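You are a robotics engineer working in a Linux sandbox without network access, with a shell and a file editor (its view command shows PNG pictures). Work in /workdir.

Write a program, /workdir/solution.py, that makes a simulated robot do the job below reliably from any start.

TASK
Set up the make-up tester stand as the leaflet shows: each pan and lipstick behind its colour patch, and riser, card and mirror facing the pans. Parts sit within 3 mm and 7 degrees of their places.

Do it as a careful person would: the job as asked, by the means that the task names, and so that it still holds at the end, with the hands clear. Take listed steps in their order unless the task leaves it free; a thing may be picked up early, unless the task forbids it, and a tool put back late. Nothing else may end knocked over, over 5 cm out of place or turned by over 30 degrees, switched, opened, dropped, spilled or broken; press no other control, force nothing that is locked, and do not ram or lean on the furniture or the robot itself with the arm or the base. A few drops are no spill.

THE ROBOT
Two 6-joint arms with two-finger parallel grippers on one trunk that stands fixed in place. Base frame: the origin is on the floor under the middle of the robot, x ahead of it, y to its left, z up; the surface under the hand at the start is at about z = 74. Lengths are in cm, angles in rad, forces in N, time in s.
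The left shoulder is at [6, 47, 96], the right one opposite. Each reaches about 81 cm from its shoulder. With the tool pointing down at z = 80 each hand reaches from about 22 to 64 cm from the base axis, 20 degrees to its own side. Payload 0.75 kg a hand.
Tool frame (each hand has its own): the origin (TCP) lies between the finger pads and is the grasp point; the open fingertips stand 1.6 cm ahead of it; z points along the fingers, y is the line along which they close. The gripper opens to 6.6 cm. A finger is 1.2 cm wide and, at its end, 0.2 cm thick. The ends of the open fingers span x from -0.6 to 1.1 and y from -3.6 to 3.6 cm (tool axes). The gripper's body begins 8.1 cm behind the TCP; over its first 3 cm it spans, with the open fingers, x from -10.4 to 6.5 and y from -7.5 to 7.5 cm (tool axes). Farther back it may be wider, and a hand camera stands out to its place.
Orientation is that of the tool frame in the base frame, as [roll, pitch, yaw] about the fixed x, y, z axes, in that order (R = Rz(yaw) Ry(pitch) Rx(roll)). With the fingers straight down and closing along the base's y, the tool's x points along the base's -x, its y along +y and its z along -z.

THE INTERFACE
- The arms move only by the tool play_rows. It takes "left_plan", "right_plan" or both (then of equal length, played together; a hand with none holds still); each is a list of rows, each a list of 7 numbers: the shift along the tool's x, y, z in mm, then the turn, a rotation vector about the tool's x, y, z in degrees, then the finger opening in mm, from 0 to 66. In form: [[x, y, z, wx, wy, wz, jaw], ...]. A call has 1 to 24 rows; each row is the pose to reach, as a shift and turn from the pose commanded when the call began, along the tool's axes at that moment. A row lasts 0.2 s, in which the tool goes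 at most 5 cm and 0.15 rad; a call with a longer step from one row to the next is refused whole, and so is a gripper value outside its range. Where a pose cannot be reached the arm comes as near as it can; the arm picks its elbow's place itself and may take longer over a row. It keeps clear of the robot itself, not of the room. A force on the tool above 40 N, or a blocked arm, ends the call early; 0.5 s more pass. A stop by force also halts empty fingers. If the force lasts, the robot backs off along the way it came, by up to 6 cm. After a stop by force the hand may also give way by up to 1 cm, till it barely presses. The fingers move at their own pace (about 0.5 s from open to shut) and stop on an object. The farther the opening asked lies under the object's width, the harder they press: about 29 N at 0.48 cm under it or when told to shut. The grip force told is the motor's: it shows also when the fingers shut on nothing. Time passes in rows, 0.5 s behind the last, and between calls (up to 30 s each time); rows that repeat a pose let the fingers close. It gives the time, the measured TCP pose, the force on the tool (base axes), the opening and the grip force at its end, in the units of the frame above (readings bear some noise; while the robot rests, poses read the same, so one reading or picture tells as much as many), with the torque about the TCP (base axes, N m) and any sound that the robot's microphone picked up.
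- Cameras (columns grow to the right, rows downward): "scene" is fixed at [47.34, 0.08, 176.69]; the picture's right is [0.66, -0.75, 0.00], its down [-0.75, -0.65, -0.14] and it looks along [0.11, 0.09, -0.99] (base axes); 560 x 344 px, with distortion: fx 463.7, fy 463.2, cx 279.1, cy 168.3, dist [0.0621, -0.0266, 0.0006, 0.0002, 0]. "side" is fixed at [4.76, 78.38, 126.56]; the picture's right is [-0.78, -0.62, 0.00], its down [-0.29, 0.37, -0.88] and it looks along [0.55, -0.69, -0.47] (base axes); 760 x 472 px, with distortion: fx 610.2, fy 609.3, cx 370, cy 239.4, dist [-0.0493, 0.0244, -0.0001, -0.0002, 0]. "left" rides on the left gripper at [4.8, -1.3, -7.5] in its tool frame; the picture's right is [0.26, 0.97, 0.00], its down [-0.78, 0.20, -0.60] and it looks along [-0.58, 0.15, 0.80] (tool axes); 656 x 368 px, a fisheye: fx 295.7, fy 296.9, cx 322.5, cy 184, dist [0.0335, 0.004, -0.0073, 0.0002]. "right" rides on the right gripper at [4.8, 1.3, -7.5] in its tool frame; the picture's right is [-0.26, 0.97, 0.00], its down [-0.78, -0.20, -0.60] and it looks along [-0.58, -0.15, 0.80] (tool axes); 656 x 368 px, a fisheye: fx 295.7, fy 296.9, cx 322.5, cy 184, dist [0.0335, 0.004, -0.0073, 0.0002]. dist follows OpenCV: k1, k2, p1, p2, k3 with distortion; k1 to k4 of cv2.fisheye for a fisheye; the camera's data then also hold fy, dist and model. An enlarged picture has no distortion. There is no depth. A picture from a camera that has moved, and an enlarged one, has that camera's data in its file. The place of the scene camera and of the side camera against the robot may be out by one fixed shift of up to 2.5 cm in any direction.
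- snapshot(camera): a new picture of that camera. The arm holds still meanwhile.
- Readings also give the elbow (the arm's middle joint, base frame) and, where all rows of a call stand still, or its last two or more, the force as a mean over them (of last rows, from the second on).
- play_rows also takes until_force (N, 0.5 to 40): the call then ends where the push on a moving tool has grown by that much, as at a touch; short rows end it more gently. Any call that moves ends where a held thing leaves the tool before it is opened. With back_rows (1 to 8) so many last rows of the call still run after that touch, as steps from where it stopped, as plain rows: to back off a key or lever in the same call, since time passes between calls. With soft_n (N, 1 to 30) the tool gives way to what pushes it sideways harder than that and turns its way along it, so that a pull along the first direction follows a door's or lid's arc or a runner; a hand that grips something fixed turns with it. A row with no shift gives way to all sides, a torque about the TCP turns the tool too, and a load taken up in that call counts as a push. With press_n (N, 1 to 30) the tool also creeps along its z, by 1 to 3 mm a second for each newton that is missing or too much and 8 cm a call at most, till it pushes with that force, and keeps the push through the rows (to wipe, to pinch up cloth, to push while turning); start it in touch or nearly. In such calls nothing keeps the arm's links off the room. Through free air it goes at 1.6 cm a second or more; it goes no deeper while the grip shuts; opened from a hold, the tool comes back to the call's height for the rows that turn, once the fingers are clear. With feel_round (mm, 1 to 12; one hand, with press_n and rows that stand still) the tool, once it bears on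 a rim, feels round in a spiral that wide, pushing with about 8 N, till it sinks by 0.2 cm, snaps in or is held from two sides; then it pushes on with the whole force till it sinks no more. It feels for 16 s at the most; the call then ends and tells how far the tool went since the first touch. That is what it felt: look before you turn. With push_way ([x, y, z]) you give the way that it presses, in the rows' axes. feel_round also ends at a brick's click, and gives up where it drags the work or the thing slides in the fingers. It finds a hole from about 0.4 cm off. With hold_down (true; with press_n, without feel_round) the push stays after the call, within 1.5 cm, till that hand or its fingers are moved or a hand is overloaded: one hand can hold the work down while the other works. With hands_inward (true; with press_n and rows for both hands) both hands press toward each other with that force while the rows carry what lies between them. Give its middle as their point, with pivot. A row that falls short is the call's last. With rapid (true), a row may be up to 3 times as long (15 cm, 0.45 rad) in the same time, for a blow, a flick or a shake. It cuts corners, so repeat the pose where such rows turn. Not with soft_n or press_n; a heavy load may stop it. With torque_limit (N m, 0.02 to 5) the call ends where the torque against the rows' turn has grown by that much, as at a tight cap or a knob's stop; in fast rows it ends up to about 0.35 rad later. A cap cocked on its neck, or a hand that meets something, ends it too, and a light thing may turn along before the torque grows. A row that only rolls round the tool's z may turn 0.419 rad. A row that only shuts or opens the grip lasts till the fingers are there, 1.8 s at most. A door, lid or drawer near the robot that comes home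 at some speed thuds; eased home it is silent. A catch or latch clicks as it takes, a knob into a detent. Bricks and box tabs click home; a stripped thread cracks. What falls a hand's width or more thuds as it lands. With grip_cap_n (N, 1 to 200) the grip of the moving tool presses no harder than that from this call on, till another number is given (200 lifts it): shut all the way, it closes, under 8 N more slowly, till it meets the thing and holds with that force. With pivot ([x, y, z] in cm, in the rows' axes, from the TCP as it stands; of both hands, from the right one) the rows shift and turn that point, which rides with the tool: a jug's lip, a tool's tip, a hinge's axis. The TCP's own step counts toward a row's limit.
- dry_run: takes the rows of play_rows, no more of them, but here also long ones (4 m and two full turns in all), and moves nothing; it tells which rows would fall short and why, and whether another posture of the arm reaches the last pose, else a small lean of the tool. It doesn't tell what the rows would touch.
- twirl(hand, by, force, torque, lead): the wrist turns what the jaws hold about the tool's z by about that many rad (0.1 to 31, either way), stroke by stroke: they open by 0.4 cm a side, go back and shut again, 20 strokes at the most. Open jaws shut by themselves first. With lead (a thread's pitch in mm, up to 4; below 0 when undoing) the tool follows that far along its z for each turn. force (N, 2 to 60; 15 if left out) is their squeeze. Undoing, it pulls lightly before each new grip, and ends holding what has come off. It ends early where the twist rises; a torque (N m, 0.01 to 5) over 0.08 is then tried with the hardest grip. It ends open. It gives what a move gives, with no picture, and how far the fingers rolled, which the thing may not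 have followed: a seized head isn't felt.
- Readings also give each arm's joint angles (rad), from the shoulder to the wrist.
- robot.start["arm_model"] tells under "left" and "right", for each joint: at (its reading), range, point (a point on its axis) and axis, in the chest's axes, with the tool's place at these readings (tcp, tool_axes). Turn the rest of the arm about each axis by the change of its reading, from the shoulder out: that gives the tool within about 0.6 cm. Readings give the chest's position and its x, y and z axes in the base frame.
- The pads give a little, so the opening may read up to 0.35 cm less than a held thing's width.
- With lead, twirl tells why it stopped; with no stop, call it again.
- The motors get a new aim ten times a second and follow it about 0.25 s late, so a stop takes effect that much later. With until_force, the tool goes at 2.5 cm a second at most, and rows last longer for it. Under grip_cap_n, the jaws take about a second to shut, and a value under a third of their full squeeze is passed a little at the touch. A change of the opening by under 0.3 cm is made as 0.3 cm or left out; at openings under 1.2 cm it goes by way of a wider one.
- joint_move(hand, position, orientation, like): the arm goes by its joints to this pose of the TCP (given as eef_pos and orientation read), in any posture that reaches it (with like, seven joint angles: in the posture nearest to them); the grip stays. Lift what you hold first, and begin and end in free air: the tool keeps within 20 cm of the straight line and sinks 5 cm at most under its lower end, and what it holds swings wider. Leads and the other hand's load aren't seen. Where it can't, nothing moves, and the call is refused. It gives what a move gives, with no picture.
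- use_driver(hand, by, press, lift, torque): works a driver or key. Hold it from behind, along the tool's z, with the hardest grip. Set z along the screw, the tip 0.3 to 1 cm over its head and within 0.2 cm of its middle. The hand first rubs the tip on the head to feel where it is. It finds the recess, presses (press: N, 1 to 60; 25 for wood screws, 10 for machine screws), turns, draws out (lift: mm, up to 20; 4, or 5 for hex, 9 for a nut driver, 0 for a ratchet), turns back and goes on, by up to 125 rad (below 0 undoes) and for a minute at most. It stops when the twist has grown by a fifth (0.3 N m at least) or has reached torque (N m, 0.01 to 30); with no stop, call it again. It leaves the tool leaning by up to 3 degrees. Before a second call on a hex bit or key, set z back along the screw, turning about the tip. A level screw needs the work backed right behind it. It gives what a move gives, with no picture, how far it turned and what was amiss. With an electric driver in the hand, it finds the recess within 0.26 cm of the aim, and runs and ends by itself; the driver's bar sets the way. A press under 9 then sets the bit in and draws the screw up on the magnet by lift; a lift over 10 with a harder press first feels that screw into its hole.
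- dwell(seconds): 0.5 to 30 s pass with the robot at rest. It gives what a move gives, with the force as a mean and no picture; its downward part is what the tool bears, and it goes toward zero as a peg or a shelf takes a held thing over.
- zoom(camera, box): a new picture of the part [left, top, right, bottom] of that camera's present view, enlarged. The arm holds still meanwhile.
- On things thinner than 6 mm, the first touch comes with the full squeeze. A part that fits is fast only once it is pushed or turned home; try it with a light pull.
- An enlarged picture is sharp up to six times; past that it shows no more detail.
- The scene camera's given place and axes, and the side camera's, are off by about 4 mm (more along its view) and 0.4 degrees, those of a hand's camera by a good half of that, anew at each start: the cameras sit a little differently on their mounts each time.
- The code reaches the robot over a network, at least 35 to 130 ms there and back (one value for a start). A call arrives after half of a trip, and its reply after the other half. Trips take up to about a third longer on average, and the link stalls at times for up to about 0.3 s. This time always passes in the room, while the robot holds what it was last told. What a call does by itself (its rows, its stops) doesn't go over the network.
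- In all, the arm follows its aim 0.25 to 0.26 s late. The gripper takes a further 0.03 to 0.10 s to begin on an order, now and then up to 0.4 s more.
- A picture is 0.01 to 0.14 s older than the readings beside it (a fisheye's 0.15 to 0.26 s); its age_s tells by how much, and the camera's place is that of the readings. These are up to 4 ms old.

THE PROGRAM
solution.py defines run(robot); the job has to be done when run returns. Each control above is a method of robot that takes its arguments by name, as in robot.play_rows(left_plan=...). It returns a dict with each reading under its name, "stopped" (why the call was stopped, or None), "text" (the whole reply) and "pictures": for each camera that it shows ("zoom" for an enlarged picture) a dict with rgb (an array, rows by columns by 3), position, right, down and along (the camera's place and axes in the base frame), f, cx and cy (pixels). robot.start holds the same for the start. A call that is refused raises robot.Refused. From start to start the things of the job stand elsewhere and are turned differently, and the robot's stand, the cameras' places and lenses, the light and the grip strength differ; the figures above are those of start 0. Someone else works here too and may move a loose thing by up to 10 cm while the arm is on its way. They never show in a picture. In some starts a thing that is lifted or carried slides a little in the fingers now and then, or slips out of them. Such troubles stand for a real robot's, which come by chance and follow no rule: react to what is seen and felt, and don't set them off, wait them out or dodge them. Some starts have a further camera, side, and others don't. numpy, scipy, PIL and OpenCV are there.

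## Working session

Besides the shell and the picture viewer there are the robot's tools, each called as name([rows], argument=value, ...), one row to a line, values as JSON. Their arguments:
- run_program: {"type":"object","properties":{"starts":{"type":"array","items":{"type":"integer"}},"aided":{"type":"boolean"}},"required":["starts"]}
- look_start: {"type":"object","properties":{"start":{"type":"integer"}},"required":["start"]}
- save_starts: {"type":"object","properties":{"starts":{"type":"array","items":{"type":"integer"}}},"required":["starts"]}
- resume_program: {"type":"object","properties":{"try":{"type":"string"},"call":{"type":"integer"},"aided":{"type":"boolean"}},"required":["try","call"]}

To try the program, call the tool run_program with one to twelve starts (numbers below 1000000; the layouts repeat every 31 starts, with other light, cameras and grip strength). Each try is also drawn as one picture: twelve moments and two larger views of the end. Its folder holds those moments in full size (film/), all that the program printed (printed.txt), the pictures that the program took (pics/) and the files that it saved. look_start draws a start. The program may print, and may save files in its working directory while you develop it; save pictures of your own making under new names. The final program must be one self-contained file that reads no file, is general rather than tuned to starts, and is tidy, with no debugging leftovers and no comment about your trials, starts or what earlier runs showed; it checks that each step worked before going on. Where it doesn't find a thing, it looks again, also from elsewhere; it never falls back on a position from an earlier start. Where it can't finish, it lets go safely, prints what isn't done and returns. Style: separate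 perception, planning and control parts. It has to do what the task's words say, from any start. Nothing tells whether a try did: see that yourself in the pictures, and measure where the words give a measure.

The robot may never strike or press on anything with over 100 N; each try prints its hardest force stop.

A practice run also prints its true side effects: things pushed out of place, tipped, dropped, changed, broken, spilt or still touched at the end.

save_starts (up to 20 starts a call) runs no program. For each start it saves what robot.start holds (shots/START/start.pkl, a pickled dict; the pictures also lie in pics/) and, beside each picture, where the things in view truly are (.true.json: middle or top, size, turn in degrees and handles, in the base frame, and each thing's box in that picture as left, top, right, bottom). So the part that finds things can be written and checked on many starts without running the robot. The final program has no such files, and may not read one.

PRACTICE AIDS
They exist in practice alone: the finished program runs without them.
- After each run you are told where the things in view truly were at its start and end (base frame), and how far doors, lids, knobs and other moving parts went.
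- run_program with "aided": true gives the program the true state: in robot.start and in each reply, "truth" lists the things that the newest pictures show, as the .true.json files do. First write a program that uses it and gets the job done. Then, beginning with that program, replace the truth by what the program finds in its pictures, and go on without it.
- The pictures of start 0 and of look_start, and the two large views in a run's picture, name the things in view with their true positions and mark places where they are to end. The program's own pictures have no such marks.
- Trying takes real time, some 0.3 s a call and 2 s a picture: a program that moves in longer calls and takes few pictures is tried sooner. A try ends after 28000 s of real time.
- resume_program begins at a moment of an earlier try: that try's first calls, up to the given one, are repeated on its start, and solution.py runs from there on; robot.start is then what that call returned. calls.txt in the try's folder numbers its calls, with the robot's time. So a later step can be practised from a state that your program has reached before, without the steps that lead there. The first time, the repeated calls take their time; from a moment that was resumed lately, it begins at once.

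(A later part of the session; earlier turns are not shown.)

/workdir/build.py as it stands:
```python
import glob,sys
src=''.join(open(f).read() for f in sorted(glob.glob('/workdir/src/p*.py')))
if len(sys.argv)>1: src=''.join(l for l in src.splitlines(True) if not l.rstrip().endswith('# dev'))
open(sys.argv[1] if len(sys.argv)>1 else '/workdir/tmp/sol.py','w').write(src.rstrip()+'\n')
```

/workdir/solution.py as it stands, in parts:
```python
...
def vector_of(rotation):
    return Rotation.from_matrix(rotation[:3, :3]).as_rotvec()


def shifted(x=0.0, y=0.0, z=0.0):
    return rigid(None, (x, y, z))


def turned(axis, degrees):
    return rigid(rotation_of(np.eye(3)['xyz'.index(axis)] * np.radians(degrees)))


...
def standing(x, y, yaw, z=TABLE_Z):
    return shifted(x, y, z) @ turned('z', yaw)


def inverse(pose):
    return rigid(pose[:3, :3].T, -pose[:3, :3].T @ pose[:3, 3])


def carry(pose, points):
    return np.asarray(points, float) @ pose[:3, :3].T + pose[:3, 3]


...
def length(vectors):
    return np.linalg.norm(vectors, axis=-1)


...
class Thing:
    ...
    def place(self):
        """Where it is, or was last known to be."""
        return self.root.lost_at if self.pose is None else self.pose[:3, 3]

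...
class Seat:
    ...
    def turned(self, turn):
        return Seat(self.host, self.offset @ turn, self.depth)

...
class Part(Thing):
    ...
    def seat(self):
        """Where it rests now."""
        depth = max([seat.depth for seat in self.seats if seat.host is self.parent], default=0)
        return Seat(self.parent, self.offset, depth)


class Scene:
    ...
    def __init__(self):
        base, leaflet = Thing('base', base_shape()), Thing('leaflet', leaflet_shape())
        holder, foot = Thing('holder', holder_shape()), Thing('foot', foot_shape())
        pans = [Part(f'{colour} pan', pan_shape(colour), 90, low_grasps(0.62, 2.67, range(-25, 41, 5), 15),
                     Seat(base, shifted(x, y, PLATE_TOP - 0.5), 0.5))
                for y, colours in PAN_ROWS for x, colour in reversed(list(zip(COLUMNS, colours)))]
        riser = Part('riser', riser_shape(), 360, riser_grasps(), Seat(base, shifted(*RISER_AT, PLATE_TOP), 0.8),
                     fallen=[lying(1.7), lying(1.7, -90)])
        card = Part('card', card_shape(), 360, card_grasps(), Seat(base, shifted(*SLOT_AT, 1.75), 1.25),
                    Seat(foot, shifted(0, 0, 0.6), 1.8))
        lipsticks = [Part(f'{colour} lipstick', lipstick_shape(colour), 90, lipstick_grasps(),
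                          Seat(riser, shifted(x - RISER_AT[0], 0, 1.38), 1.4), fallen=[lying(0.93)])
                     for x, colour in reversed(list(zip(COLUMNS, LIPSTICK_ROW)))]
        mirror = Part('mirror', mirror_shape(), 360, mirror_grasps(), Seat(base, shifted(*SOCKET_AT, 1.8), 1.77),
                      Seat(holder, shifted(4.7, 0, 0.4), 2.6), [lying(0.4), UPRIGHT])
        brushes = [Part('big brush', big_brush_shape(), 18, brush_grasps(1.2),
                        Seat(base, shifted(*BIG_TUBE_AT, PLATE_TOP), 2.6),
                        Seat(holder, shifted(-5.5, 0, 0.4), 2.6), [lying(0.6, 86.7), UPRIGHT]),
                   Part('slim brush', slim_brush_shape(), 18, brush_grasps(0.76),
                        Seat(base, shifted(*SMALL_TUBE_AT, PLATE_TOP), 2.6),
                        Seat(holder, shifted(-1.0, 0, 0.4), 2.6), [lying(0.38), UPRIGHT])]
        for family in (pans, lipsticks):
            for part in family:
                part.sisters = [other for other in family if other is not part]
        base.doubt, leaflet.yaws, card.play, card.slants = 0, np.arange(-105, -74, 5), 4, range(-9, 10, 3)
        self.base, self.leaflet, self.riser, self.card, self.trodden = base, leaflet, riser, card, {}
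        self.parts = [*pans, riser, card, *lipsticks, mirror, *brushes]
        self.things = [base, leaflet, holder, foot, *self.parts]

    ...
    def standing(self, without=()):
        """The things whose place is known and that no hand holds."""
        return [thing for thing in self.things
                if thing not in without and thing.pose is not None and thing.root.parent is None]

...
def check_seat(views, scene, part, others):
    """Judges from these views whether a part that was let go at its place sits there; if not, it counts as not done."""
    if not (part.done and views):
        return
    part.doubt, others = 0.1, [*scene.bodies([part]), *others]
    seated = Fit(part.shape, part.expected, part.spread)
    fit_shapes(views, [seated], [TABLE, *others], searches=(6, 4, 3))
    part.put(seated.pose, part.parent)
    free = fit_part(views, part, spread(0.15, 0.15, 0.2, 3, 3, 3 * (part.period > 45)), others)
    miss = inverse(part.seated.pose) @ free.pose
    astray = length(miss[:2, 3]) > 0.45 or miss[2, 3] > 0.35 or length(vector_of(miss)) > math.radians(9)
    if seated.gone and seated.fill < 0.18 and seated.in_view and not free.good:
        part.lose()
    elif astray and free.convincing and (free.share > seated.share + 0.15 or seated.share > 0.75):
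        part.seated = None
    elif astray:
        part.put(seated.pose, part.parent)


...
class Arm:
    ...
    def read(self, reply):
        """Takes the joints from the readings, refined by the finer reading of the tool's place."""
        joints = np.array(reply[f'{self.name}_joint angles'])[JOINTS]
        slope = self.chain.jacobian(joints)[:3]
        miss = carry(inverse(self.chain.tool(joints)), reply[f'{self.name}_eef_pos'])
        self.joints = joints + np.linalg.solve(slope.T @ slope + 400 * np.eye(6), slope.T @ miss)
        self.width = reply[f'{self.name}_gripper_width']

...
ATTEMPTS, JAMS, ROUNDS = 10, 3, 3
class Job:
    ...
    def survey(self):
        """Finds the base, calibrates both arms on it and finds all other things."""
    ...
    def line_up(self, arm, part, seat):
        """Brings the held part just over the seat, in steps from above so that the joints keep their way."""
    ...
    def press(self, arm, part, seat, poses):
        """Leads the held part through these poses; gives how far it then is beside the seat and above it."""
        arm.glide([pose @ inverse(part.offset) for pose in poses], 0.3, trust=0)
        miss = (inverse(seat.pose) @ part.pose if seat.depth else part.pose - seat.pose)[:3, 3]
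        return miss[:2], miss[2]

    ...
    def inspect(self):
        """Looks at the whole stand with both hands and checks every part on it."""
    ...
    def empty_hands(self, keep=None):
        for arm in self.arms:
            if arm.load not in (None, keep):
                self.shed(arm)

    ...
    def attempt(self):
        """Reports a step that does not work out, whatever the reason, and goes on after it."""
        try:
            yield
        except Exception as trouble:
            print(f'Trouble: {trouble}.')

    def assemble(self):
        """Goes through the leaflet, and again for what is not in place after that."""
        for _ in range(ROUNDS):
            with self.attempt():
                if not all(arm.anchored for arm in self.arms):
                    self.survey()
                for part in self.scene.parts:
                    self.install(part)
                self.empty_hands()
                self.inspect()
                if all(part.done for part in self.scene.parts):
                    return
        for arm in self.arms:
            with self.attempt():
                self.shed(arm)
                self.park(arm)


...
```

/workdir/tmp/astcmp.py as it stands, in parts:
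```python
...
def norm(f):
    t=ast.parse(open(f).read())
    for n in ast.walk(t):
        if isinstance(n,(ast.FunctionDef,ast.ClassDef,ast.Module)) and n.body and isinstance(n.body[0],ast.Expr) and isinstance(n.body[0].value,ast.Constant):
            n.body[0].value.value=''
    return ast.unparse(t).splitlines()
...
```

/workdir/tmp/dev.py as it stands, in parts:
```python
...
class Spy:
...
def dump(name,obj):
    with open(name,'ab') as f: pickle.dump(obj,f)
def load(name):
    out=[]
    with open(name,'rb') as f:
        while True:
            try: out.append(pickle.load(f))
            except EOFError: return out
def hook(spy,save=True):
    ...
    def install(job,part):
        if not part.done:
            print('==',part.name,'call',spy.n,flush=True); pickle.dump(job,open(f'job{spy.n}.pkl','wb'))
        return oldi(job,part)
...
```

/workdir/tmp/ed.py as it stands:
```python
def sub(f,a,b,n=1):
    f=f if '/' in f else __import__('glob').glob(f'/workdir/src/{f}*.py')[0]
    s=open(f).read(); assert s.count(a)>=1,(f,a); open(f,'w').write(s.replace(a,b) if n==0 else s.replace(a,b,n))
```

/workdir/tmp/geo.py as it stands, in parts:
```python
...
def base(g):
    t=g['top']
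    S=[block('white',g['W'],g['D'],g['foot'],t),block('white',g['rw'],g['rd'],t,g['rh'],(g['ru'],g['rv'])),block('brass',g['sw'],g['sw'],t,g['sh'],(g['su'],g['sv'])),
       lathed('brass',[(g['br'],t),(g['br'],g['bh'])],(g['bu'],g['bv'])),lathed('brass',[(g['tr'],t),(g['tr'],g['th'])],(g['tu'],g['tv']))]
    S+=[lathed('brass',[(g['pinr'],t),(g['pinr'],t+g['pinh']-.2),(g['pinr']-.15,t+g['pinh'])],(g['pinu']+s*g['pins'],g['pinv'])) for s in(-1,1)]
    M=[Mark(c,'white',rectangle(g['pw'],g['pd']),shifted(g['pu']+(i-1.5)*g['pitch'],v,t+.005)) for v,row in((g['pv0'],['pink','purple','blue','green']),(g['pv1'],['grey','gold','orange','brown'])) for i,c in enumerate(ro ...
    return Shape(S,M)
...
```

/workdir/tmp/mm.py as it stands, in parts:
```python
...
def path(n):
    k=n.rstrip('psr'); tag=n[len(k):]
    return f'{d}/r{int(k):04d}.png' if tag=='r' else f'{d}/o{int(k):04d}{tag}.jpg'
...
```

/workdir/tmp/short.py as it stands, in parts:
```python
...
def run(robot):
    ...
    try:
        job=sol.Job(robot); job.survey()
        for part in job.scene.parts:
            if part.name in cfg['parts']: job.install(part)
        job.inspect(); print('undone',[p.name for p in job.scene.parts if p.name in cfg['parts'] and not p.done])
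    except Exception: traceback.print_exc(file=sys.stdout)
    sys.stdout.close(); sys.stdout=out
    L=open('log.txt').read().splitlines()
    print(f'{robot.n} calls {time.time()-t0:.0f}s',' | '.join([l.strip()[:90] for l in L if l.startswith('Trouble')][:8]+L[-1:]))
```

```bash
cd /workdir && cat > tmp/y3.py <<'EOF'
import re,glob,numpy as np,collections
rows=collections.defaultdict(list); sunk=[]
for f in sorted(glob.glob('/workdir/runs/0[34]*_start*/log.txt')):
    if int(f.split('/')[3][:3])<35: continue
    cur=None; seq=[]
    for l in open(f):
        if l.startswith('=='): cur=l.split('call')[0][3:].strip()
        m=re.match(r'\s+sunk \[(.*?)\] \[(.*?)\]',l)
        if m and cur.endswith('pan'): seq.append((np.array(m[1].split(),float),np.array(m[2].split(),float)))
        if 'cost' in l: seq=[]
        m=re.match(r'\s+left (.*?) \[(.*?)\] \[(.*?)\] (\S+) (\S+) / (\S+) (\S+)',l)
        if m:
            rows[m[1].split()[-1]].append((f.split('/')[3],m[1],np.array(m[2].split(),float),np.array(m[3].split(),float),*map(float,m.groups()[3:])))
            if seq: sunk.append((f.split('/')[3],cur,seq)); seq=[]
for k,R in rows.items():
    t=np.array([np.linalg.norm(r[3]) for r in R]); print(k,len(R),np.percentile(t,[50,90,99,100]).round(1))
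    for r in R:
        if np.linalg.norm(r[3])>6 or r[2][2]>0.3 or np.hypot(*r[2][:2])>0.42: print('    ',r)
h=np.array([s[2][-1][1][2] for s in sunk]); print(len(h),np.percentile(h,[0,10,50,90,95,99,100]).round(2),collections.Counter(len(s[2]) for s in sunk))
print(np.histogram([s[2][0][1][2] for s in sunk],np.arange(-0.2,0.7,0.05))[0])
for s in sunk:
    if len(s[2])>1 or s[2][-1][1][2]>0.14: print(s[0],s[1],[tuple(x[1].tolist()) for x in s[2]])
EOF
python3 tmp/y3.py
```

```text
pan 627 [1.1 2.7 4.2 6.2]
     ('039_start138', 'brown pan', array([-0.06, -0.1 , -0.08]), array([-3.7, -3.4,  3.7]), 0.48, 0.85, 0.68, 0.9)
riser 93 [ 0.9  1.5  5.2 10.2]
     ('039_start136', 'riser', array([0.04, 0.17, 0.16]), array([ 2.5,  1.7, -9.7]), 0.06, 0.83, 0.04, 0.84)
card 79 [0.7 3.9 4.2 4.2]
lipstick 288 [1.  1.6 2.2 8.7]
     ('039_start136', 'purple lipstick', array([-0.49, -1.51, -1.26]), array([-3.5,  0.4,  8. ]), 0.69, 0.71, 0.02, 0.26)
mirror 89 [0.8 2.3 3.1 5. ]
brush 174 [0.5 1.3 2.6 3.1]
287 [-0.02  0.03  0.07  0.18  0.19  0.21  0.22] Counter({1: 181, 2: 66, 5: 12, 3: 11, 4: 5, 7: 5, 6: 4, 8: 1, 12: 1, 14: 1})
[ 0  0  0  2 49 75 38 16  6  9 26 28 18 13  6  1  0]
035_start120 blue pan [(0.08, 0.12, 0.37), (0.06, 0.12, 0.35), (-0.08, -0.03, 0.19)]
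035_start120 purple pan [(0.03, -0.08, 0.34), (0.03, 0.05, 0.04)]
035_start120 orange pan [(-0.0, -0.11, 0.35), (0.05, 0.02, 0.03)]
035_start120 gold pan [(0.04, 0.12, 0.36), (0.02, 0.02, 0.08)]
035_start121 green pan [(0.16, -0.1, 0.45), (-0.07, -0.0, 0.2)]
035_start121 brown pan [(0.1, -0.07, 0.38), (0.01, -0.05, 0.15)]
035_start121 grey pan [(0.13, 0.18, 0.42), (-0.05, 0.01, 0.18)]
035_start122 brown pan [(-0.06, -0.02, 0.16)]
035_start122 grey pan [(0.01, 0.06, 0.28), (0.01, 0.02, 0.02)]
035_start123 purple pan [(0.01, 0.06, 0.33), (0.02, 0.05, 0.05)]
035_start123 brown pan [(-0.02, -0.04, 0.19)]
035_start124 purple pan [(0.07, 0.13, 0.39), (-0.02, -0.03, 0.2)]
035_start124 brown pan [(0.04, 0.03, 0.16)]
035_start124 orange pan [(-0.05, 0.1, 0.34), (0.01, 0.01, 0.02)]
035_start125 blue pan [(0.05, 0.1, 0.38), (-0.01, 0.04, 0.16)]
035_start125 purple pan [(0.02, -0.02, 0.2)]
035_start125 pink pan [(0.01, 0.14, 0.4), (-0.01, -0.03, 0.14)]
035_start125 brown pan [(0.01, -0.07, 0.17)]
035_start126 blue pan [(0.03, 0.08, 0.35), (-0.04, -0.06, 0.06)]
035_start127 green pan [(-0.02, -0.02, 0.15)]
035_start127 pink pan [(0.15, 0.21, 0.48), (0.14, 0.2, 0.46), (-0.07, -0.02, 0.24), (-0.07, -0.02, 0.24), (0.05, 0.07, 0.1)]
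035_start127 orange pan [(0.06, -0.03, 0.29), (0.05, 0.05, 0.3), (0.03, -0.06, 0.18)]
035_start128 brown pan [(0.03, -0.04, 0.18)]
035_start128 gold pan [(-0.03, 0.09, 0.35), (0.01, 0.05, 0.03)]
035_start129 purple pan [(0.16, 0.1, 0.42), (0.12, 0.06, 0.39), (-0.02, -0.07, 0.33), (-0.01, -0.08, 0.31), (0.04, -0.01, 0.15)]
035_start129 pink pan [(-0.07, -0.13, 0.45), (0.05, 0.02, 0.05)]
035_start129 gold pan [(0.07, 0.17, 0.48), (0.01, 0.02, 0.13)]
035_start129 grey pan [(0.05, 0.09, 0.41), (0.0, -0.05, 0.1)]
035_start130 pink pan [(0.07, 0.11, 0.35), (0.07, 0.08, 0.34), (-0.05, -0.11, 0.44), (0.02, -0.05, 0.38), (0.1, 0.06, 0.38), (-0.02, -0.02, 0.06)]
035_start130 brown pan [(0.03, -0.01, 0.16)]
035_start130 gold pan [(0.17, 0.17, 0.43), (-0.0, -0.03, 0.26), (-0.01, -0.02, 0.29), (-0.01, -0.04, 0.27), (0.05, -0.03, 0.11)]
035_start131 green pan [(0.06, -0.1, 0.22), (-0.01, -0.04, 0.11)]
035_start131 orange pan [(0.12, 0.11, 0.37), (0.12, 0.11, 0.34), (-0.02, -0.04, 0.3), (0.03, -0.06, 0.2)]
039_start132 green pan [(0.17, -0.08, 0.43), (-0.07, 0.01, 0.18)]
039_start132 blue pan [(-0.05, 0.02, 0.15)]
039_start132 brown pan [(0.18, -0.12, 0.52), (-0.08, -0.06, 0.19)]
039_start132 orange pan [(0.09, 0.13, 0.35), (-0.04, -0.04, 0.03)]
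039_start132 grey pan [(-0.02, 0.03, 0.33), (-0.02, 0.02, 0.05)]
039_start133 green pan [(0.06, -0.06, 0.37), (-0.03, -0.02, 0.17)]
039_start133 purple pan [(0.05, 0.03, 0.36), (0.02, 0.03, 0.12)]
039_start133 pink pan [(0.01, 0.05, 0.34), (-0.02, -0.01, 0.03)]
039_start133 brown pan [(0.12, -0.05, 0.47), (-0.03, 0.01, 0.13)]
039_start133 grey pan [(0.06, 0.09, 0.42), (0.0, 0.04, 0.19)]
039_start134 blue pan [(-0.0, 0.15, 0.45), (0.09, 0.09, 0.4), (-0.05, -0.05, 0.33), (-0.04, -0.05, 0.24), (-0.03, -0.05, 0.06)]
039_start134 pink pan [(0.05, 0.33, 0.54), (-0.05, -0.04, 0.21)]
039_start134 brown pan [(0.0, -0.01, 0.18)]
039_start134 orange pan [(0.11, 0.14, 0.4), (0.07, 0.11, 0.35), (-0.15, -0.21, 0.29), (-0.07, -0.22, 0.19)]
039_start134 gold pan [(0.08, 0.15, 0.37), (0.01, 0.1, 0.31), (-0.03, -0.07, 0.37), (0.03, -0.03, 0.35), (0.08, 0.02, 0.36), (0.07, 0.08, 0.34), (0.03, 0.11, 0.31), (-0.01, -0.01, 0.01)]
039_start134 grey pan [(0.04, 0.09, 0.37), (0.04, 0.08, 0.35), (-0.07, -0.06, 0.11)]
039_start135 green pan [(0.02, -0.08, 0.3), (-0.02, -0.08, 0.18)]
039_start135 blue pan [(0.08, 0.16, 0.42), (-0.04, -0.02, 0.27), (-0.05, -0.04, 0.18)]
039_start135 grey pan [(0.03, -0.16, 0.36), (0.11, 0.01, 0.01)]
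039_start136 orange pan [(-0.0, -0.15, 0.42), (0.02, -0.13, 0.4), (0.05, 0.08, 0.34), (0.02, 0.04, 0.22), (0.04, 0.04, 0.13)]
039_start136 gold pan [(0.09, 0.22, 0.5), (0.1, 0.1, 0.39), (-0.07, -0.03, 0.2)]
039_start137 green pan [(0.24, -0.01, 0.5), (0.28, -0.07, 0.5), (-0.1, 0.01, 0.31), (-0.1, -0.0, 0.3), (-0.01, -0.06, 0.31), (0.0, -0.06, 0.3), (-0.03, -0.06, 0.11)]
039_start137 purple pan [(-0.02, 0.11, 0.34), (0.05, 0.06, 0.31), (-0.07, -0.07, 0.21)]
039_start137 brown pan [(0.04, 0.02, 0.19)]
039_start137 grey pan [(-0.04, 0.11, 0.34), (-0.02, -0.02, 0.02)]
039_start138 grey pan [(0.03, -0.09, 0.34), (0.06, 0.03, 0.04)]
039_start139 grey pan [(0.01, 0.11, 0.36), (0.04, 0.08, 0.3), (-0.04, -0.11, 0.17)]
039_start140 brown pan [(0.03, -0.07, 0.25), (0.0, -0.08, 0.23), (-0.08, 0.03, 0.3), (-0.07, 0.03, 0.28), (-0.06, -0.01, 0.26), (0.01, -0.06, 0.24), (0.02, -0.04, 0.22)]
039_start140 grey pan [(0.04, 0.06, 0.34), (-0.06, 0.01, 0.12)]
039_start141 green pan [(0.2, -0.1, 0.47), (-0.05, 0.04, 0.16)]
039_start141 blue pan [(0.08, 0.07, 0.36), (0.06, 0.07, 0.34), (-0.02, -0.05, 0.23), (-0.08, -0.15, 0.19)]
039_start141 pink pan [(0.08, 0.07, 0.33), (-0.06, -0.03, 0.03)]
039_start141 brown pan [(0.07, -0.03, 0.35), (0.0, 0.01, 0.12)]
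039_start141 orange pan [(0.09, -0.03, 0.35), (-0.01, 0.04, 0.05)]
039_start141 grey pan [(-0.06, 0.07, 0.36), (0.06, -0.03, 0.09)]
039_start142 pink pan [(0.02, 0.03, 0.32), (0.01, -0.0, 0.03)]
039_start142 brown pan [(0.14, 0.09, 0.44), (0.09, 0.13, 0.38), (-0.06, -0.04, 0.32), (-0.06, -0.04, 0.3), (0.01, -0.04, 0.23), (0.03, 0.04, 0.06)]
039_start142 grey pan [(0.07, 0.1, 0.43), (0.04, 0.11, 0.4), (-0.08, -0.07, 0.24), (-0.08, -0.11, 0.22), (0.0, -0.12, 0.21), (0.01, -0.09, 0.19)]
039_start143 green pan [(0.03, -0.07, 0.3), (0.0, -0.04, 0.1)]
039_start143 blue pan [(0.03, 0.19, 0.45), (0.0, 0.01, 0.35), (-0.09, -0.04, 0.22), (-0.07, -0.06, 0.25), (0.0, -0.05, 0.07)]
039_start143 purple pan [(0.05, 0.02, 0.18)]
039_start143 brown pan [(-0.04, -0.04, 0.16)]
039_start143 gold pan [(0.07, 0.08, 0.29), (-0.01, 0.01, 0.06)]
042_start144 gold pan [(0.06, -0.01, 0.27), (0.08, -0.01, 0.26), (0.08, 0.0, 0.23), (0.03, -0.05, 0.28), (0.07, 0.01, 0.27), (0.08, 0.05, 0.1)]
042_start145 brown pan [(0.37, -0.15, 0.56), (-0.11, -0.02, 0.27), (-0.11, 0.03, 0.23), (-0.12, 0.02, 0.22), (-0.06, -0.06, 0.18)]
042_start145 orange pan [(-0.02, 0.1, 0.4), (0.01, -0.07, 0.03)]
042_start145 gold pan [(0.05, 0.1, 0.37), (-0.01, 0.03, 0.18)]
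042_start145 grey pan [(-0.01, 0.04, 0.32), (-0.01, 0.07, 0.06)]
042_start146 green pan [(-0.05, -0.03, 0.18)]
042_start146 blue pan [(0.05, 0.12, 0.38), (-0.0, -0.02, 0.33), (-0.04, -0.06, 0.33), (-0.07, -0.08, 0.28), (0.01, -0.04, 0.06)]
042_start146 purple pan [(0.11, 0.19, 0.46), (-0.03, -0.01, 0.25), (-0.08, -0.11, 0.32), (-0.08, -0.12, 0.28), (0.01, -0.1, 0.04)]
042_start146 pink pan [(0.05, 0.1, 0.3), (-0.03, -0.05, 0.07)]
042_start146 grey pan [(0.02, 0.1, 0.37), (-0.0, 0.11, 0.31), (-0.07, -0.06, 0.16)]
042_start147 green pan [(0.0, -0.06, 0.23), (0.02, -0.08, 0.23), (-0.07, -0.0, 0.24), (-0.09, 0.01, 0.25), (-0.03, -0.05, 0.23), (-0.0, -0.08, 0.25), (0.01, -0.09, 0.21)]
042_start147 blue pan [(0.04, 0.08, 0.33), (0.01, 0.0, 0.32), (-0.04, -0.04, 0.23), (-0.04, -0.05, 0.23), (-0.01, -0.03, 0.03)]
042_start147 purple pan [(-0.05, 0.02, 0.33), (0.0, -0.0, 0.03)]
042_start147 pink pan [(0.11, 0.16, 0.37), (-0.04, -0.0, 0.18)]
042_start147 grey pan [(0.04, 0.05, 0.33), (0.0, -0.01, 0.11)]
042_start148 green pan [(0.13, -0.06, 0.34), (0.01, 0.03, 0.09)]
042_start148 pink pan [(0.02, 0.05, 0.29), (-0.02, 0.0, -0.01)]
042_start148 brown pan [(0.02, -0.02, 0.15)]
042_start149 green pan [(0.04, 0.0, 0.23), (0.05, -0.05, 0.04)]
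042_start149 blue pan [(-0.05, -0.05, 0.29), (0.06, 0.02, 0.01)]
042_start149 purple pan [(0.11, 0.1, 0.3), (0.0, -0.02, 0.18)]
042_start149 orange pan [(0.19, 0.19, 0.51), (0.04, -0.06, 0.33), (-0.03, -0.21, 0.4), (0.03, -0.14, 0.35), (0.07, -0.08, 0.24), (0.19, 0.06, 0.4), (0.19, 0.04, 0.37), (0.06, 0.05, 0.32), (0.05, -0.03, 0.29), (-0.19, -0.0, 0.34), (-0.02, -0.15, 0.35), (0.22, -0.16, 0.0)]
042_start149 gold pan [(0.06, -0.06, 0.47), (0.0, -0.11, 0.4), (-0.19, -0.03, 0.26), (-0.17, -0.03, 0.27), (-0.09, -0.04, 0.07)]
042_start149 grey pan [(0.07, -0.16, 0.49), (0.02, -0.1, 0.45), (-0.13, 0.02, 0.2)]
042_start150 green pan [(0.09, -0.04, 0.35), (-0.02, -0.04, 0.13)]
042_start150 blue pan [(0.08, 0.2, 0.47), (0.13, 0.13, 0.38), (0.05, -0.01, 0.19)]
042_start150 brown pan [(0.17, 0.16, 0.43), (0.04, 0.01, 0.15)]
042_start150 orange pan [(0.07, 0.11, 0.34), (0.06, 0.1, 0.32), (-0.01, -0.02, 0.17)]
042_start150 gold pan [(-0.05, -0.33, 0.5), (-0.05, -0.31, 0.47), (0.0, -0.29, 0.46), (0.04, -0.01, 0.32), (0.02, 0.01, 0.05)]
042_start150 grey pan [(-0.07, 0.01, 0.29), (-0.01, 0.0, 0.04)]
042_start151 purple pan [(0.1, 0.11, 0.41), (0.0, -0.01, 0.16)]
042_start151 brown pan [(-0.08, -0.06, 0.42), (-0.08, -0.07, 0.4), (0.2, 0.15, 0.29), (0.15, 0.05, 0.25), (0.14, 0.02, 0.24), (0.1, -0.14, 0.25), (0.11, -0.12, 0.27), (-0.1, -0.09, 0.43), (-0.1, -0.1, 0.42), (0.19, 0.14, 0.35), (0.16, 0.11, 0.29), (0.12, 0.08, 0.29), (0.09, 0.0, 0.29), (0.13, -0.03, 0.07)]
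042_start151 grey pan [(0.05, -0.14, 0.34), (0.1, -0.02, 0.08)]
042_start152 purple pan [(-0.01, 0.14, 0.41), (0.04, -0.02, 0.07)]
042_start152 pink pan [(0.01, 0.07, 0.34), (-0.02, -0.03, 0.02)]
042_start152 brown pan [(-0.01, -0.01, 0.15)]
042_start153 blue pan [(0.05, 0.12, 0.38), (0.03, 0.11, 0.39), (-0.07, -0.05, 0.24), (0.02, -0.05, 0.14)]
042_start153 brown pan [(0.24, -0.13, 0.48), (-0.02, 0.03, 0.22), (-0.11, 0.09, 0.22), (-0.12, 0.07, 0.21)]
042_start153 grey pan [(0.01, 0.09, 0.33), (-0.02, 0.02, 0.21), (-0.03, -0.03, 0.25), (-0.03, -0.03, 0.25), (-0.02, -0.03, 0.23), (0.06, 0.05, 0.23), (0.07, 0.08, 0.2)]
042_start154 green pan [(0.01, 0.02, 0.18)]
042_start154 purple pan [(0.04, -0.02, 0.33), (-0.03, -0.03, 0.19)]
042_start154 pink pan [(-0.03, 0.09, 0.31), (0.0, -0.01, 0.04)]
042_start154 brown pan [(0.02, -0.05, 0.24), (0.05, -0.06, 0.19)]
042_start154 orange pan [(-0.02, 0.1, 0.35), (0.05, 0.02, 0.03)]
042_start154 gold pan [(0.02, 0.17, 0.43), (0.07, -0.01, 0.22), (-0.04, -0.04, 0.33), (-0.02, -0.01, 0.25), (0.09, 0.07, 0.32), (0.12, 0.08, 0.36), (0.0, 0.04, 0.11)]
042_start155 green pan [(0.05, -0.03, 0.27), (-0.04, -0.05, 0.1)]
042_start155 grey pan [(0.08, -0.08, 0.23), (0.11, -0.04, 0.07)]
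```

```bash
cd /workdir && cat > tmp/e.py <<'EOF'
from ed import sub
sub('p38', "length(vector_of(miss)) > math.radians(9)", "length(vector_of(miss)) > math.radians(7)")
sub('p38', "    elif astray and free.convincing and (free.share > seated.share + 0.15 or seated.share > 0.75):",
 "    elif astray and free.convincing and free.share * free.seen > 0.9 * seated.share * seated.seen:")
sub('p25', "        self.parts = [*pans, riser,", "        self.pans, self.parts = pans, [*pans, riser,")
sub('p70', '''    def assemble(self):
        """Goes through the leaflet, and again for what is not in place after that."""
        for _ in range(ROUNDS):
            with self.attempt():
                if not all(arm.anchored for arm in self.arms):
                    self.survey()
                for part in self.scene.parts:
                    self.install(part)
                self.empty_hands()
                self.inspect()
                if all(part.done for part in self.scene.parts):
                    return
        for arm in self.arms:
''', '''    def complete(self, parts):
        """Installs the parts in turn and inspects the stand; then again, while any of them is not in place."""
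        for _ in range(ROUNDS):
            with self.attempt():
                if not all(arm.anchored for arm in self.arms):
                    self.survey()
                for part in parts:
                    self.install(part)
                self.empty_hands()
                self.inspect()
                if all(part.done for part in parts):
                    return

    def assemble(self):
        """Goes through the leaflet. The pans are seen to first, since the riser then hems them in."""
        self.complete(self.scene.pans)
        self.complete(self.scene.parts)
        for arm in self.arms:
''')
EOF
(cd tmp && python3 e.py) && python3 build.py && cat > tmp/perch.py <<'EOF'
import sys; sys.path.insert(0,'/workdir/tmp')
from dev import *
import traceback,json
def run(robot):
    out=sys.stdout; sys.stdout=open('log.txt','w',buffering=1); t0=time.time()
    st=int(os.getcwd().split('start')[-1]); cfg=json.load(open('/workdir/tmp/perch.json')); recover=st in cfg['recover']
    robot=Spy(robot); hook(robot); rng=np.random.default_rng(st); oldi=sol.Job.insert; oldc=sol.check_seat
    job=sol.Job(robot); names=[p.name for p in job.scene.pans]
    todo={names[i]:(int(rng.integers(4))*90,float(rng.uniform(0.2,0.4))) for i in rng.permutation(8)[:4 if recover else 7]}
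    def insert(job,part,stop):
        if part.name not in todo: return oldi(job,part,stop)
        yaw,d=todo.pop(part.name); arm,seat,base=stop.arm,stop.seat,job.scene.base.pose
        job.line_up(arm,part,seat)
        goal=base@shifted(*carry(turned('z',yaw),(d,0,0)))@inverse(base)@seat.pose
        for h in (1.3,0.9,0.55): job.press(arm,part,seat,[goal@shifted(z=h)])
        print('PERCHED',part.name,yaw,round(d,2)); return True
    def check(views,scene,part,others):
        if not (part.done and views): return
        keep=part.seated,part.parent,part.offset
        dump('checks.pkl',dict(part=part.name,ns=[v.n for v in views],cams=[v.pose for v in views],seat=part.seated.pose,pose=part.pose,base=scene.base.pose,placed={p.name:p.pose for p in scene.standing()},others=[p for s,p in others],widths=[a.width for a in job.arms]))
        oldc(views,scene,part,others)
        if not part.done:
            print('FLAGGED',part.name)
            if not recover: part.seated,part.parent,part.offset=keep
    sol.Job.insert=insert; sol.check_seat=check
    try: job.complete(job.scene.pans)
    except Exception: traceback.print_exc(file=sys.stdout)
    print('undone',[p.name for p in job.scene.pans if not p.done])
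    sys.stdout.close(); sys.stdout=out
    L=open('log.txt').read().splitlines()
    print(f'{robot.n} calls {time.time()-t0:.0f}s',' | '.join([l.strip()[:60].replace(' pan','') for l in L if l.startswith(('Trouble','PERCHED','FLAGGED'))][:30]+L[-1:]))
EOF
echo '{"recover":[144,145,146]}' > tmp/perch.json; cp tmp/perch.py solution.py
```

```text
(no output)
```

run_program(starts=[144,145,146,147,148,166])

```text
start 144: the program ran to its end; ended at 706 s after 263 calls; force stops 0; side effects: none; picture: runs/045_start144/film.png
truly, at the start (base frame, cm): white tester base middle [55.7, 20.3, 76.1], turned -90.0 degrees; black lipstick riser middle [41.2, 25.1, 75.4], turned -110.0 degrees; blue eyeshadow pan middle [44.7, 36.7, 74.7], turned -83.0 degrees; grey eyeshadow pan middle [43.0, 43.0, 74.7], turned 35.0 degrees; brown eyeshadow pan middle [49.4, 36.2, 74.7], turned -76.0 degrees; pink eyeshadow pan middle [48.9, 42.6, 74.7], turned -167.0 degrees; orange eyeshadow pan middle [54.6, 38.5, 74.7], turned -88.0 degrees; green eyeshadow pan middle [54.6, 46.2, 74.7], turned -77.0 degrees; gold eyeshadow pan middle [62.3, 36.6, 74.7], turned -99.0 degrees; purple eyeshadow pan middle [60.0, 46.7, 74.7], turned -108.0 degrees; orange tester lipstick middle [39.7, 8.1, 77.7], turned -117.0 degrees; purple tester lipstick middle [52.1, -2.5, 77.7], turned -101.0 degrees; red tester lipstick middle [38.7, 2.8, 77.7], turned -86.0 degrees; pink tester lipstick middle [48.4, -3.1, 77.7], turned -86.0 degrees; big blusher brush middle [58.7, 3.3, 80.9], turned -98.0 degrees; slim eyeshadow brush middle [58.1, -1.2, 80.7], turned -98.0 degrees
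truly, at the end (base frame, cm): white tester base middle [55.7, 20.3, 76.1], turned -90.0 degrees; black lipstick riser middle [41.2, 25.1, 75.4], turned -110.0 degrees; blue eyeshadow pan middle [54.3, 21.8, 76.1], turned 180.0 degrees; grey eyeshadow pan middle [50.1, 29.8, 75.8], turned -90.0 degrees; brown eyeshadow pan middle [50.1, 17.8, 75.8], turned -180.0 degrees; pink eyeshadow pan middle [54.6, 29.8, 75.8], turned -180.0 degrees; orange eyeshadow pan middle [50.1, 21.8, 75.8], turned 180.0 degrees; green eyeshadow pan middle [54.6, 17.9, 75.8], turned -90.0 degrees; gold eyeshadow pan middle [50.1, 25.8, 75.8], turned 180.0 degrees; purple eyeshadow pan middle [54.7, 25.9, 75.8], turned 180.0 degrees; orange tester lipstick middle [39.7, 8.1, 77.7], turned -117.0 degrees; purple tester lipstick middle [52.1, -2.5, 77.7], turned -101.0 degrees; red tester lipstick middle [38.7, 2.8, 77.7], turned -86.0 degrees; pink tester lipstick middle [48.4, -3.1, 77.7], turned -86.0 degrees; big blusher brush middle [58.7, 3.3, 80.9], turned -98.0 degrees; slim eyeshadow brush middle [58.1, -1.2, 80.7], turned -98.0 degrees
263 calls 1089s PERCHED blue 270 0.36 | PERCHED purple 270 0.3 | Trouble: the brown is not turned as it was. | PERCHED orange 90 0.24 | FLAGGED orange | Trouble: no way was found for the orange. | Trouble: no way was found for the orange. | Trouble: no way was found for the orange. | Trouble: no way was found for the orange. | PERCHED gold 90 0.21 | undone []

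start 145: the program ran to its end; ended at 751 s after 336 calls; force stops 0; side effects: none; picture: runs/045_start145/film.png
truly, at the start (base frame, cm): white tester base middle [53.8, 12.5, 76.1], turned -95.0 degrees; black lipstick riser middle [39.5, 13.1, 75.4], turned -92.0 degrees; blue eyeshadow pan middle [44.4, 29.5, 74.7], turned -86.0 degrees; grey eyeshadow pan middle [39.3, 28.3, 74.7], turned -100.0 degrees; brown eyeshadow pan middle [49.0, 29.6, 74.7], turned -86.0 degrees; pink eyeshadow pan middle [44.5, 36.2, 74.7], turned -86.0 degrees; orange eyeshadow pan middle [57.9, 32.1, 74.7], turned -176.0 degrees; green eyeshadow pan middle [51.9, 35.9, 74.7], turned -64.0 degrees; gold eyeshadow pan middle [63.0, 28.5, 74.7], turned -96.0 degrees; purple eyeshadow pan middle [60.5, 41.5, 74.7], turned -80.0 degrees; orange tester lipstick middle [40.3, -0.7, 77.7], turned 48.0 degrees; purple tester lipstick middle [41.9, -7.7, 77.7], turned -59.0 degrees; red tester lipstick middle [46.6, -6.3, 77.7], turned -77.0 degrees; pink tester lipstick middle [50.5, -12.4, 77.7], turned -65.0 degrees; big blusher brush middle [58.9, -6.1, 80.9], turned -98.0 degrees; slim eyeshadow brush middle [58.3, -10.6, 80.7], turned -98.0 degrees
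truly, at the end (base frame, cm): white tester base middle [53.9, 12.6, 76.1], turned -95.0 degrees; black lipstick riser middle [39.5, 13.1, 75.4], turned -92.0 degrees; blue eyeshadow pan middle [52.9, 14.2, 75.8], turned 175.0 degrees; grey eyeshadow pan middle [49.1, 22.5, 75.8], turned -5.0 degrees; brown eyeshadow pan middle [48.0, 10.6, 75.8], turned -95.0 degrees; pink eyeshadow pan middle [53.6, 22.2, 75.8], turned -95.0 degrees; orange eyeshadow pan middle [48.4, 14.5, 75.8], turned 86.0 degrees; green eyeshadow pan middle [52.6, 10.2, 75.8], turned -5.0 degrees; gold eyeshadow pan middle [48.8, 18.5, 75.8], turned 175.0 degrees; purple eyeshadow pan middle [53.2, 18.2, 75.8], turned 85.0 degrees; orange tester lipstick middle [40.3, -0.7, 77.7], turned 48.0 degrees; purple tester lipstick middle [41.9, -7.7, 77.7], turned -59.0 degrees; red tester lipstick middle [46.6, -6.3, 77.7], turned -77.0 degrees; pink tester lipstick middle [50.5, -12.4, 77.7], turned -65.0 degrees; big blusher brush middle [58.9, -6.1, 80.9], turned -98.0 degrees; slim eyeshadow brush middle [58.3, -10.6, 80.7], turned -98.0 degrees
336 calls 1105s PERCHED green 180 0.38 | FLAGGED green | PERCHED purple 0 0.38 | PERCHED pink 180 0.35 | PERCHED grey 270 0.25 | FLAGGED grey | Trouble: no way was found for the grey. | Trouble: no way was found for the grey. | Trouble: no way was found for the grey. | Trouble: no way was found for the grey. | Trouble: no way was found for the grey. | Trouble: no way was found for the grey. | FLAGGED purple | FLAGGED pink | undone []

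start 146: the program ran to its end; ended at 805 s after 348 calls; force stops 0; side effects: none; picture: runs/045_start146/film.png
truly, at the start (base frame, cm): white tester base middle [57.0, 13.8, 76.1], turned -90.0 degrees; black lipstick riser middle [41.4, 10.3, 75.4], turned -79.0 degrees; blue eyeshadow pan middle [42.4, 30.9, 74.7], turned -94.0 degrees; grey eyeshadow pan middle [41.6, 41.2, 74.7], turned -103.0 degrees; brown eyeshadow pan middle [42.5, 25.7, 74.7], turned -43.0 degrees; pink eyeshadow pan middle [48.8, 29.8, 74.7], turned -84.0 degrees; orange eyeshadow pan middle [57.4, 29.3, 74.7], turned -99.0 degrees; green eyeshadow pan middle [57.3, 38.9, 74.7], turned -66.0 degrees; gold eyeshadow pan middle [62.0, 30.0, 74.7], turned -92.0 degrees; purple eyeshadow pan middle [67.0, 42.1, 74.7], turned -64.0 degrees; orange tester lipstick middle [40.9, -7.4, 77.7], turned 6.0 degrees; purple tester lipstick middle [50.9, -16.5, 77.7], turned 7.0 degrees; red tester lipstick middle [45.9, -7.6, 77.7], turned -95.0 degrees; pink tester lipstick middle [41.6, -3.2, 77.7], turned -76.0 degrees; big blusher brush middle [58.6, -9.0, 80.9], turned -103.0 degrees; slim eyeshadow brush middle [57.6, -13.4, 80.7], turned -103.0 degrees
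truly, at the end (base frame, cm): white tester base middle [57.0, 13.8, 76.1], turned -90.0 degrees; black lipstick riser middle [41.4, 10.3, 75.4], turned -79.0 degrees; blue eyeshadow pan middle [55.8, 15.3, 75.8], turned -89.0 degrees; grey eyeshadow pan middle [51.3, 23.3, 75.8], turned 91.0 degrees; brown eyeshadow pan middle [51.4, 11.2, 75.8], turned 90.0 degrees; pink eyeshadow pan middle [55.8, 23.3, 75.8], turned 90.0 degrees; orange eyeshadow pan middle [51.3, 15.0, 76.1], turned -179.0 degrees; green eyeshadow pan middle [55.9, 11.2, 75.8], turned 1.0 degrees; gold eyeshadow pan middle [51.3, 19.2, 75.8], turned 0.0 degrees; purple eyeshadow pan middle [55.6, 19.3, 76.1], turned -178.0 degrees; orange tester lipstick middle [40.9, -7.4, 77.7], turned 6.0 degrees; purple tester lipstick middle [50.9, -16.5, 77.7], turned 7.0 degrees; red tester lipstick middle [45.9, -7.6, 77.7], turned -95.0 degrees; pink tester lipstick middle [41.6, -3.2, 77.7], turned -76.0 degrees; big blusher brush middle [58.6, -9.0, 80.9], turned -103.0 degrees; slim eyeshadow brush middle [57.6, -13.4, 80.7], turned -103.0 degrees
348 calls 1211s PERCHED purple 270 0.21 | FLAGGED purple | Trouble: no way was found for the purple. | Trouble: no way was found for the purple. | Trouble: no way was found for the purple. | Trouble: no way was found for the purple. | Trouble: no way was found for the purple. | Trouble: no way was found for the purple. | Trouble: no way was found for the purple. | Trouble: no way was found for the purple. | Trouble: no way was found for the purple. | PERCHED orange 0 0.34 | PERCHED gold 0 0.39 | PERCHED grey 90 0.22 | FLAGGED grey | Trouble: no way was found for the purple. | Trouble: no way was found for the purple. | Trouble: no way was found for the purple.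 | Trouble: no way was found for the purple. | Trouble: no way was found for the purple. | Trouble: no way was found for the purple. | Trouble: no way was found for the purple. | Trouble: no way was found for the purple. | Trouble: no way was found for the purple. | Trouble: no way was found for the purple. | FLAGGED gold | Trouble: no way was found for the purple. | Trouble: no way was found for the purple. | Trouble: no way was found for the purple. | Trouble: no way was found for the purple. | undone ['purple pan']

start 147: the program ran to its end; ended at 465 s after 217 calls; force stops 0; side effects: none; picture: runs/045_start147/film.png
truly, at the start (base frame, cm): white tester base middle [55.8, 13.8, 76.1], turned -94.0 degrees; black lipstick riser middle [42.4, 10.4, 75.4], turned -88.0 degrees; blue eyeshadow pan middle [40.5, 24.5, 74.7], turned -98.0 degrees; grey eyeshadow pan middle [38.9, 32.5, 74.7], turned -77.0 degrees; brown eyeshadow pan middle [50.9, 31.8, 74.7], turned -85.0 degrees; pink eyeshadow pan middle [42.7, 41.0, 74.7], turned -88.0 degrees; orange eyeshadow pan middle [55.8, 30.8, 74.7], turned -60.0 degrees; green eyeshadow pan middle [47.0, 38.4, 74.7], turned -90.0 degrees; gold eyeshadow pan middle [62.9, 33.4, 74.7], turned -111.0 degrees; purple eyeshadow pan middle [53.5, 36.6, 74.7], turned -80.0 degrees; orange tester lipstick middle [41.9, -5.9, 77.7], turned -81.0 degrees; purple tester lipstick middle [41.9, -16.4, 77.7], turned -77.0 degrees; red tester lipstick middle [47.6, -5.6, 77.7], turned -94.0 degrees; pink tester lipstick middle [48.9, -11.6, 77.7], turned 137.0 degrees; big blusher brush middle [56.8, -3.1, 80.9], turned -84.0 degrees; slim eyeshadow brush middle [57.2, -7.6, 80.7], turned -84.0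 degrees
truly, at the end (base frame, cm): white tester base middle [55.8, 13.8, 76.1], turned -94.0 degrees; black lipstick riser middle [42.4, 10.4, 75.4], turned -88.0 degrees; blue eyeshadow pan middle [54.8, 15.3, 75.8], turned 86.0 degrees; grey eyeshadow pan middle [50.9, 23.9, 76.1], turned 87.0 degrees; brown eyeshadow pan middle [50.1, 11.6, 75.8], turned -95.0 degrees; pink eyeshadow pan middle [55.5, 23.3, 76.1], turned -94.0 degrees; orange eyeshadow pan middle [50.3, 15.6, 75.8], turned -93.0 degrees; green eyeshadow pan middle [54.6, 11.4, 75.8], turned 177.0 degrees; gold eyeshadow pan middle [50.5, 19.6, 75.8], turned 176.0 degrees; purple eyeshadow pan middle [55.1, 19.3, 75.8], turned 86.0 degrees; orange tester lipstick middle [41.9, -5.9, 77.7], turned -81.0 degrees; purple tester lipstick middle [41.9, -16.4, 77.7], turned -77.0 degrees; red tester lipstick middle [47.6, -5.6, 77.7], turned -94.0 degrees; pink tester lipstick middle [48.9, -11.6, 77.7], turned 137.0 degrees; big blusher brush middle [56.8, -3.1, 80.9], turned -84.0 degrees; slim eyeshadow brush middle [57.2, -7.6, 80.7], turned -84.0 degrees
217 calls 729s PERCHED green 0 0.2 | PERCHED purple 180 0.22 | PERCHED pink 90 0.34 | FLAGGED pink | PERCHED brown 270 0.22 | PERCHED orange 90 0.2 | PERCHED gold 90 0.32 | PERCHED grey 180 0.36 | undone []

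start 148: the program ran to its end; ended at 677 s after 261 calls; force stops 0; side effects: none; picture: runs/045_start148/film.png
truly, at the start (base frame, cm): white tester base middle [53.6, 15.8, 76.1], turned -91.0 degrees; black lipstick riser middle [40.1, 8.1, 75.4], turned -87.0 degrees; blue eyeshadow pan middle [40.9, 22.4, 74.7], turned -63.0 degrees; grey eyeshadow pan middle [43.4, 45.3, 74.7], turned 143.0 degrees; brown eyeshadow pan middle [40.1, 31.3, 74.7], turned -101.0 degrees; pink eyeshadow pan middle [43.3, 39.8, 74.7], turned -116.0 degrees; orange eyeshadow pan middle [52.2, 32.6, 74.7], turned -17.0 degrees; green eyeshadow pan middle [50.5, 42.0, 74.7], turned -69.0 degrees; gold eyeshadow pan middle [58.9, 33.3, 74.7], turned -100.0 degrees; purple eyeshadow pan middle [64.5, 42.4, 74.7], turned -60.0 degrees; orange tester lipstick middle [44.6, -6.0, 77.7], turned -65.0 degrees; purple tester lipstick middle [40.5, -10.2, 77.7], turned -86.0 degrees; red tester lipstick middle [47.0, -1.4, 77.7], turned -107.0 degrees; pink tester lipstick middle [46.7, -13.7, 77.7], turned -94.0 degrees; big blusher brush middle [56.5, -4.6, 80.9], turned -102.0 degrees; slim eyeshadow brush middle [55.5, -9.0, 80.7], turned -102.0 degrees
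truly, at the end (base frame, cm): white tester base middle [53.6, 15.8, 76.1], turned -91.0 degrees; black lipstick riser middle [40.1, 8.1, 75.4], turned -87.0 degrees; blue eyeshadow pan middle [52.5, 17.3, 75.8], turned -179.0 degrees; grey eyeshadow pan middle [47.8, 25.4, 76.1], turned 179.0 degrees; brown eyeshadow pan middle [48.0, 13.6, 76.1], turned 90.0 degrees; pink eyeshadow pan middle [52.5, 25.0, 76.1], turned 89.0 degrees; orange eyeshadow pan middle [48.0, 17.6, 76.1], turned -3.0 degrees; green eyeshadow pan middle [52.7, 13.3, 76.1], turned 179.0 degrees; gold eyeshadow pan middle [48.1, 21.3, 75.8], turned 179.0 degrees; purple eyeshadow pan middle [52.5, 21.3, 75.8], turned 179.0 degrees; orange tester lipstick middle [44.6, -6.0, 77.7], turned -65.0 degrees; purple tester lipstick middle [40.5, -10.2, 77.7], turned -86.0 degrees; red tester lipstick middle [47.0, -1.4, 77.7], turned -107.0 degrees; pink tester lipstick middle [46.7, -13.7, 77.7], turned -94.0 degrees; big blusher brush middle [56.5, -4.6, 80.9], turned -102.0 degrees; slim eyeshadow brush middle [55.5, -9.0, 80.7], turned -102.0 degrees
261 calls 1008s Trouble: the green is not where it was. | PERCHED green 90 0.37 | PERCHED purple 270 0.26 | PERCHED pink 0 0.33 | PERCHED brown 180 0.32 | FLAGGED brown | PERCHED orange 180 0.37 | PERCHED gold 0 0.4 | PERCHED grey 270 0.24 | undone []

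start 166: the program ran to its end; ended at 514 s after 226 calls; force stops 0; side effects: none; picture: runs/045_start166/film.png
truly, at the start (base frame, cm): white tester base middle [49.8, 12.5, 76.1], turned -99.0 degrees; black lipstick riser middle [34.6, 14.5, 75.4], turned -83.0 degrees; blue eyeshadow pan middle [34.1, 30.2, 74.7], turned -82.0 degrees; grey eyeshadow pan middle [35.3, 38.5, 74.7], turned -86.0 degrees; brown eyeshadow pan middle [45.7, 32.6, 74.7], turned -51.0 degrees; pink eyeshadow pan middle [53.4, 43.3, 74.7], turned -62.0 degrees; orange eyeshadow pan middle [53.2, 30.3, 74.7], turned -95.0 degrees; green eyeshadow pan middle [38.8, 30.0, 74.7], turned -90.0 degrees; gold eyeshadow pan middle [58.8, 29.3, 74.7], turned -91.0 degrees; purple eyeshadow pan middle [58.0, 36.2, 74.7], turned -108.0 degrees; orange tester lipstick middle [36.1, 3.0, 77.7], turned -112.0 degrees; purple tester lipstick middle [35.5, -8.2, 77.7], turned -125.0 degrees; red tester lipstick middle [40.0, -8.4, 77.7], turned -97.0 degrees; pink tester lipstick middle [34.1, -1.8, 77.7], turned 154.0 degrees; big blusher brush middle [53.7, -9.5, 80.9], turned -107.0 degrees; slim eyeshadow brush middle [52.3, -13.8, 80.7], turned -107.0 degrees
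truly, at the end (base frame, cm): white tester base middle [49.8, 12.5, 76.1], turned -99.0 degrees; black lipstick riser middle [34.6, 14.5, 75.4], turned -83.0 degrees; blue eyeshadow pan middle [48.6, 14.2, 76.1], turned 81.0 degrees; grey eyeshadow pan middle [45.8, 22.7, 75.8], turned -99.0 degrees; brown eyeshadow pan middle [43.9, 10.9, 75.8], turned 81.0 degrees; pink eyeshadow pan middle [50.5, 22.0, 76.1], turned -99.0 degrees; orange eyeshadow pan middle [44.5, 14.9, 75.8], turned -99.0 degrees; green eyeshadow pan middle [48.3, 9.8, 76.1], turned -99.0 degrees; gold eyeshadow pan middle [45.1, 18.8, 75.8], turned 171.0 degrees; purple eyeshadow pan middle [49.5, 18.0, 75.8], turned 171.0 degrees; orange tester lipstick middle [36.1, 3.0, 77.7], turned -112.0 degrees; purple tester lipstick middle [35.5, -8.2, 77.7], turned -125.0 degrees; red tester lipstick middle [40.0, -8.4, 77.7], turned -97.0 degrees; pink tester lipstick middle [34.1, -1.8, 77.7], turned 154.0 degrees; big blusher brush middle [53.7, -9.5, 80.9], turned -107.0 degrees; slim eyeshadow brush middle [52.3, -13.8, 80.7], turned -107.0 degrees
226 calls 785s PERCHED green 0 0.39 | PERCHED blue 270 0.27 | PERCHED purple 180 0.2 | PERCHED pink 90 0.39 | FLAGGED pink | PERCHED brown 270 0.39 | PERCHED orange 180 0.29 | PERCHED grey 90 0.29 | FLAGGED green | undone []
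```

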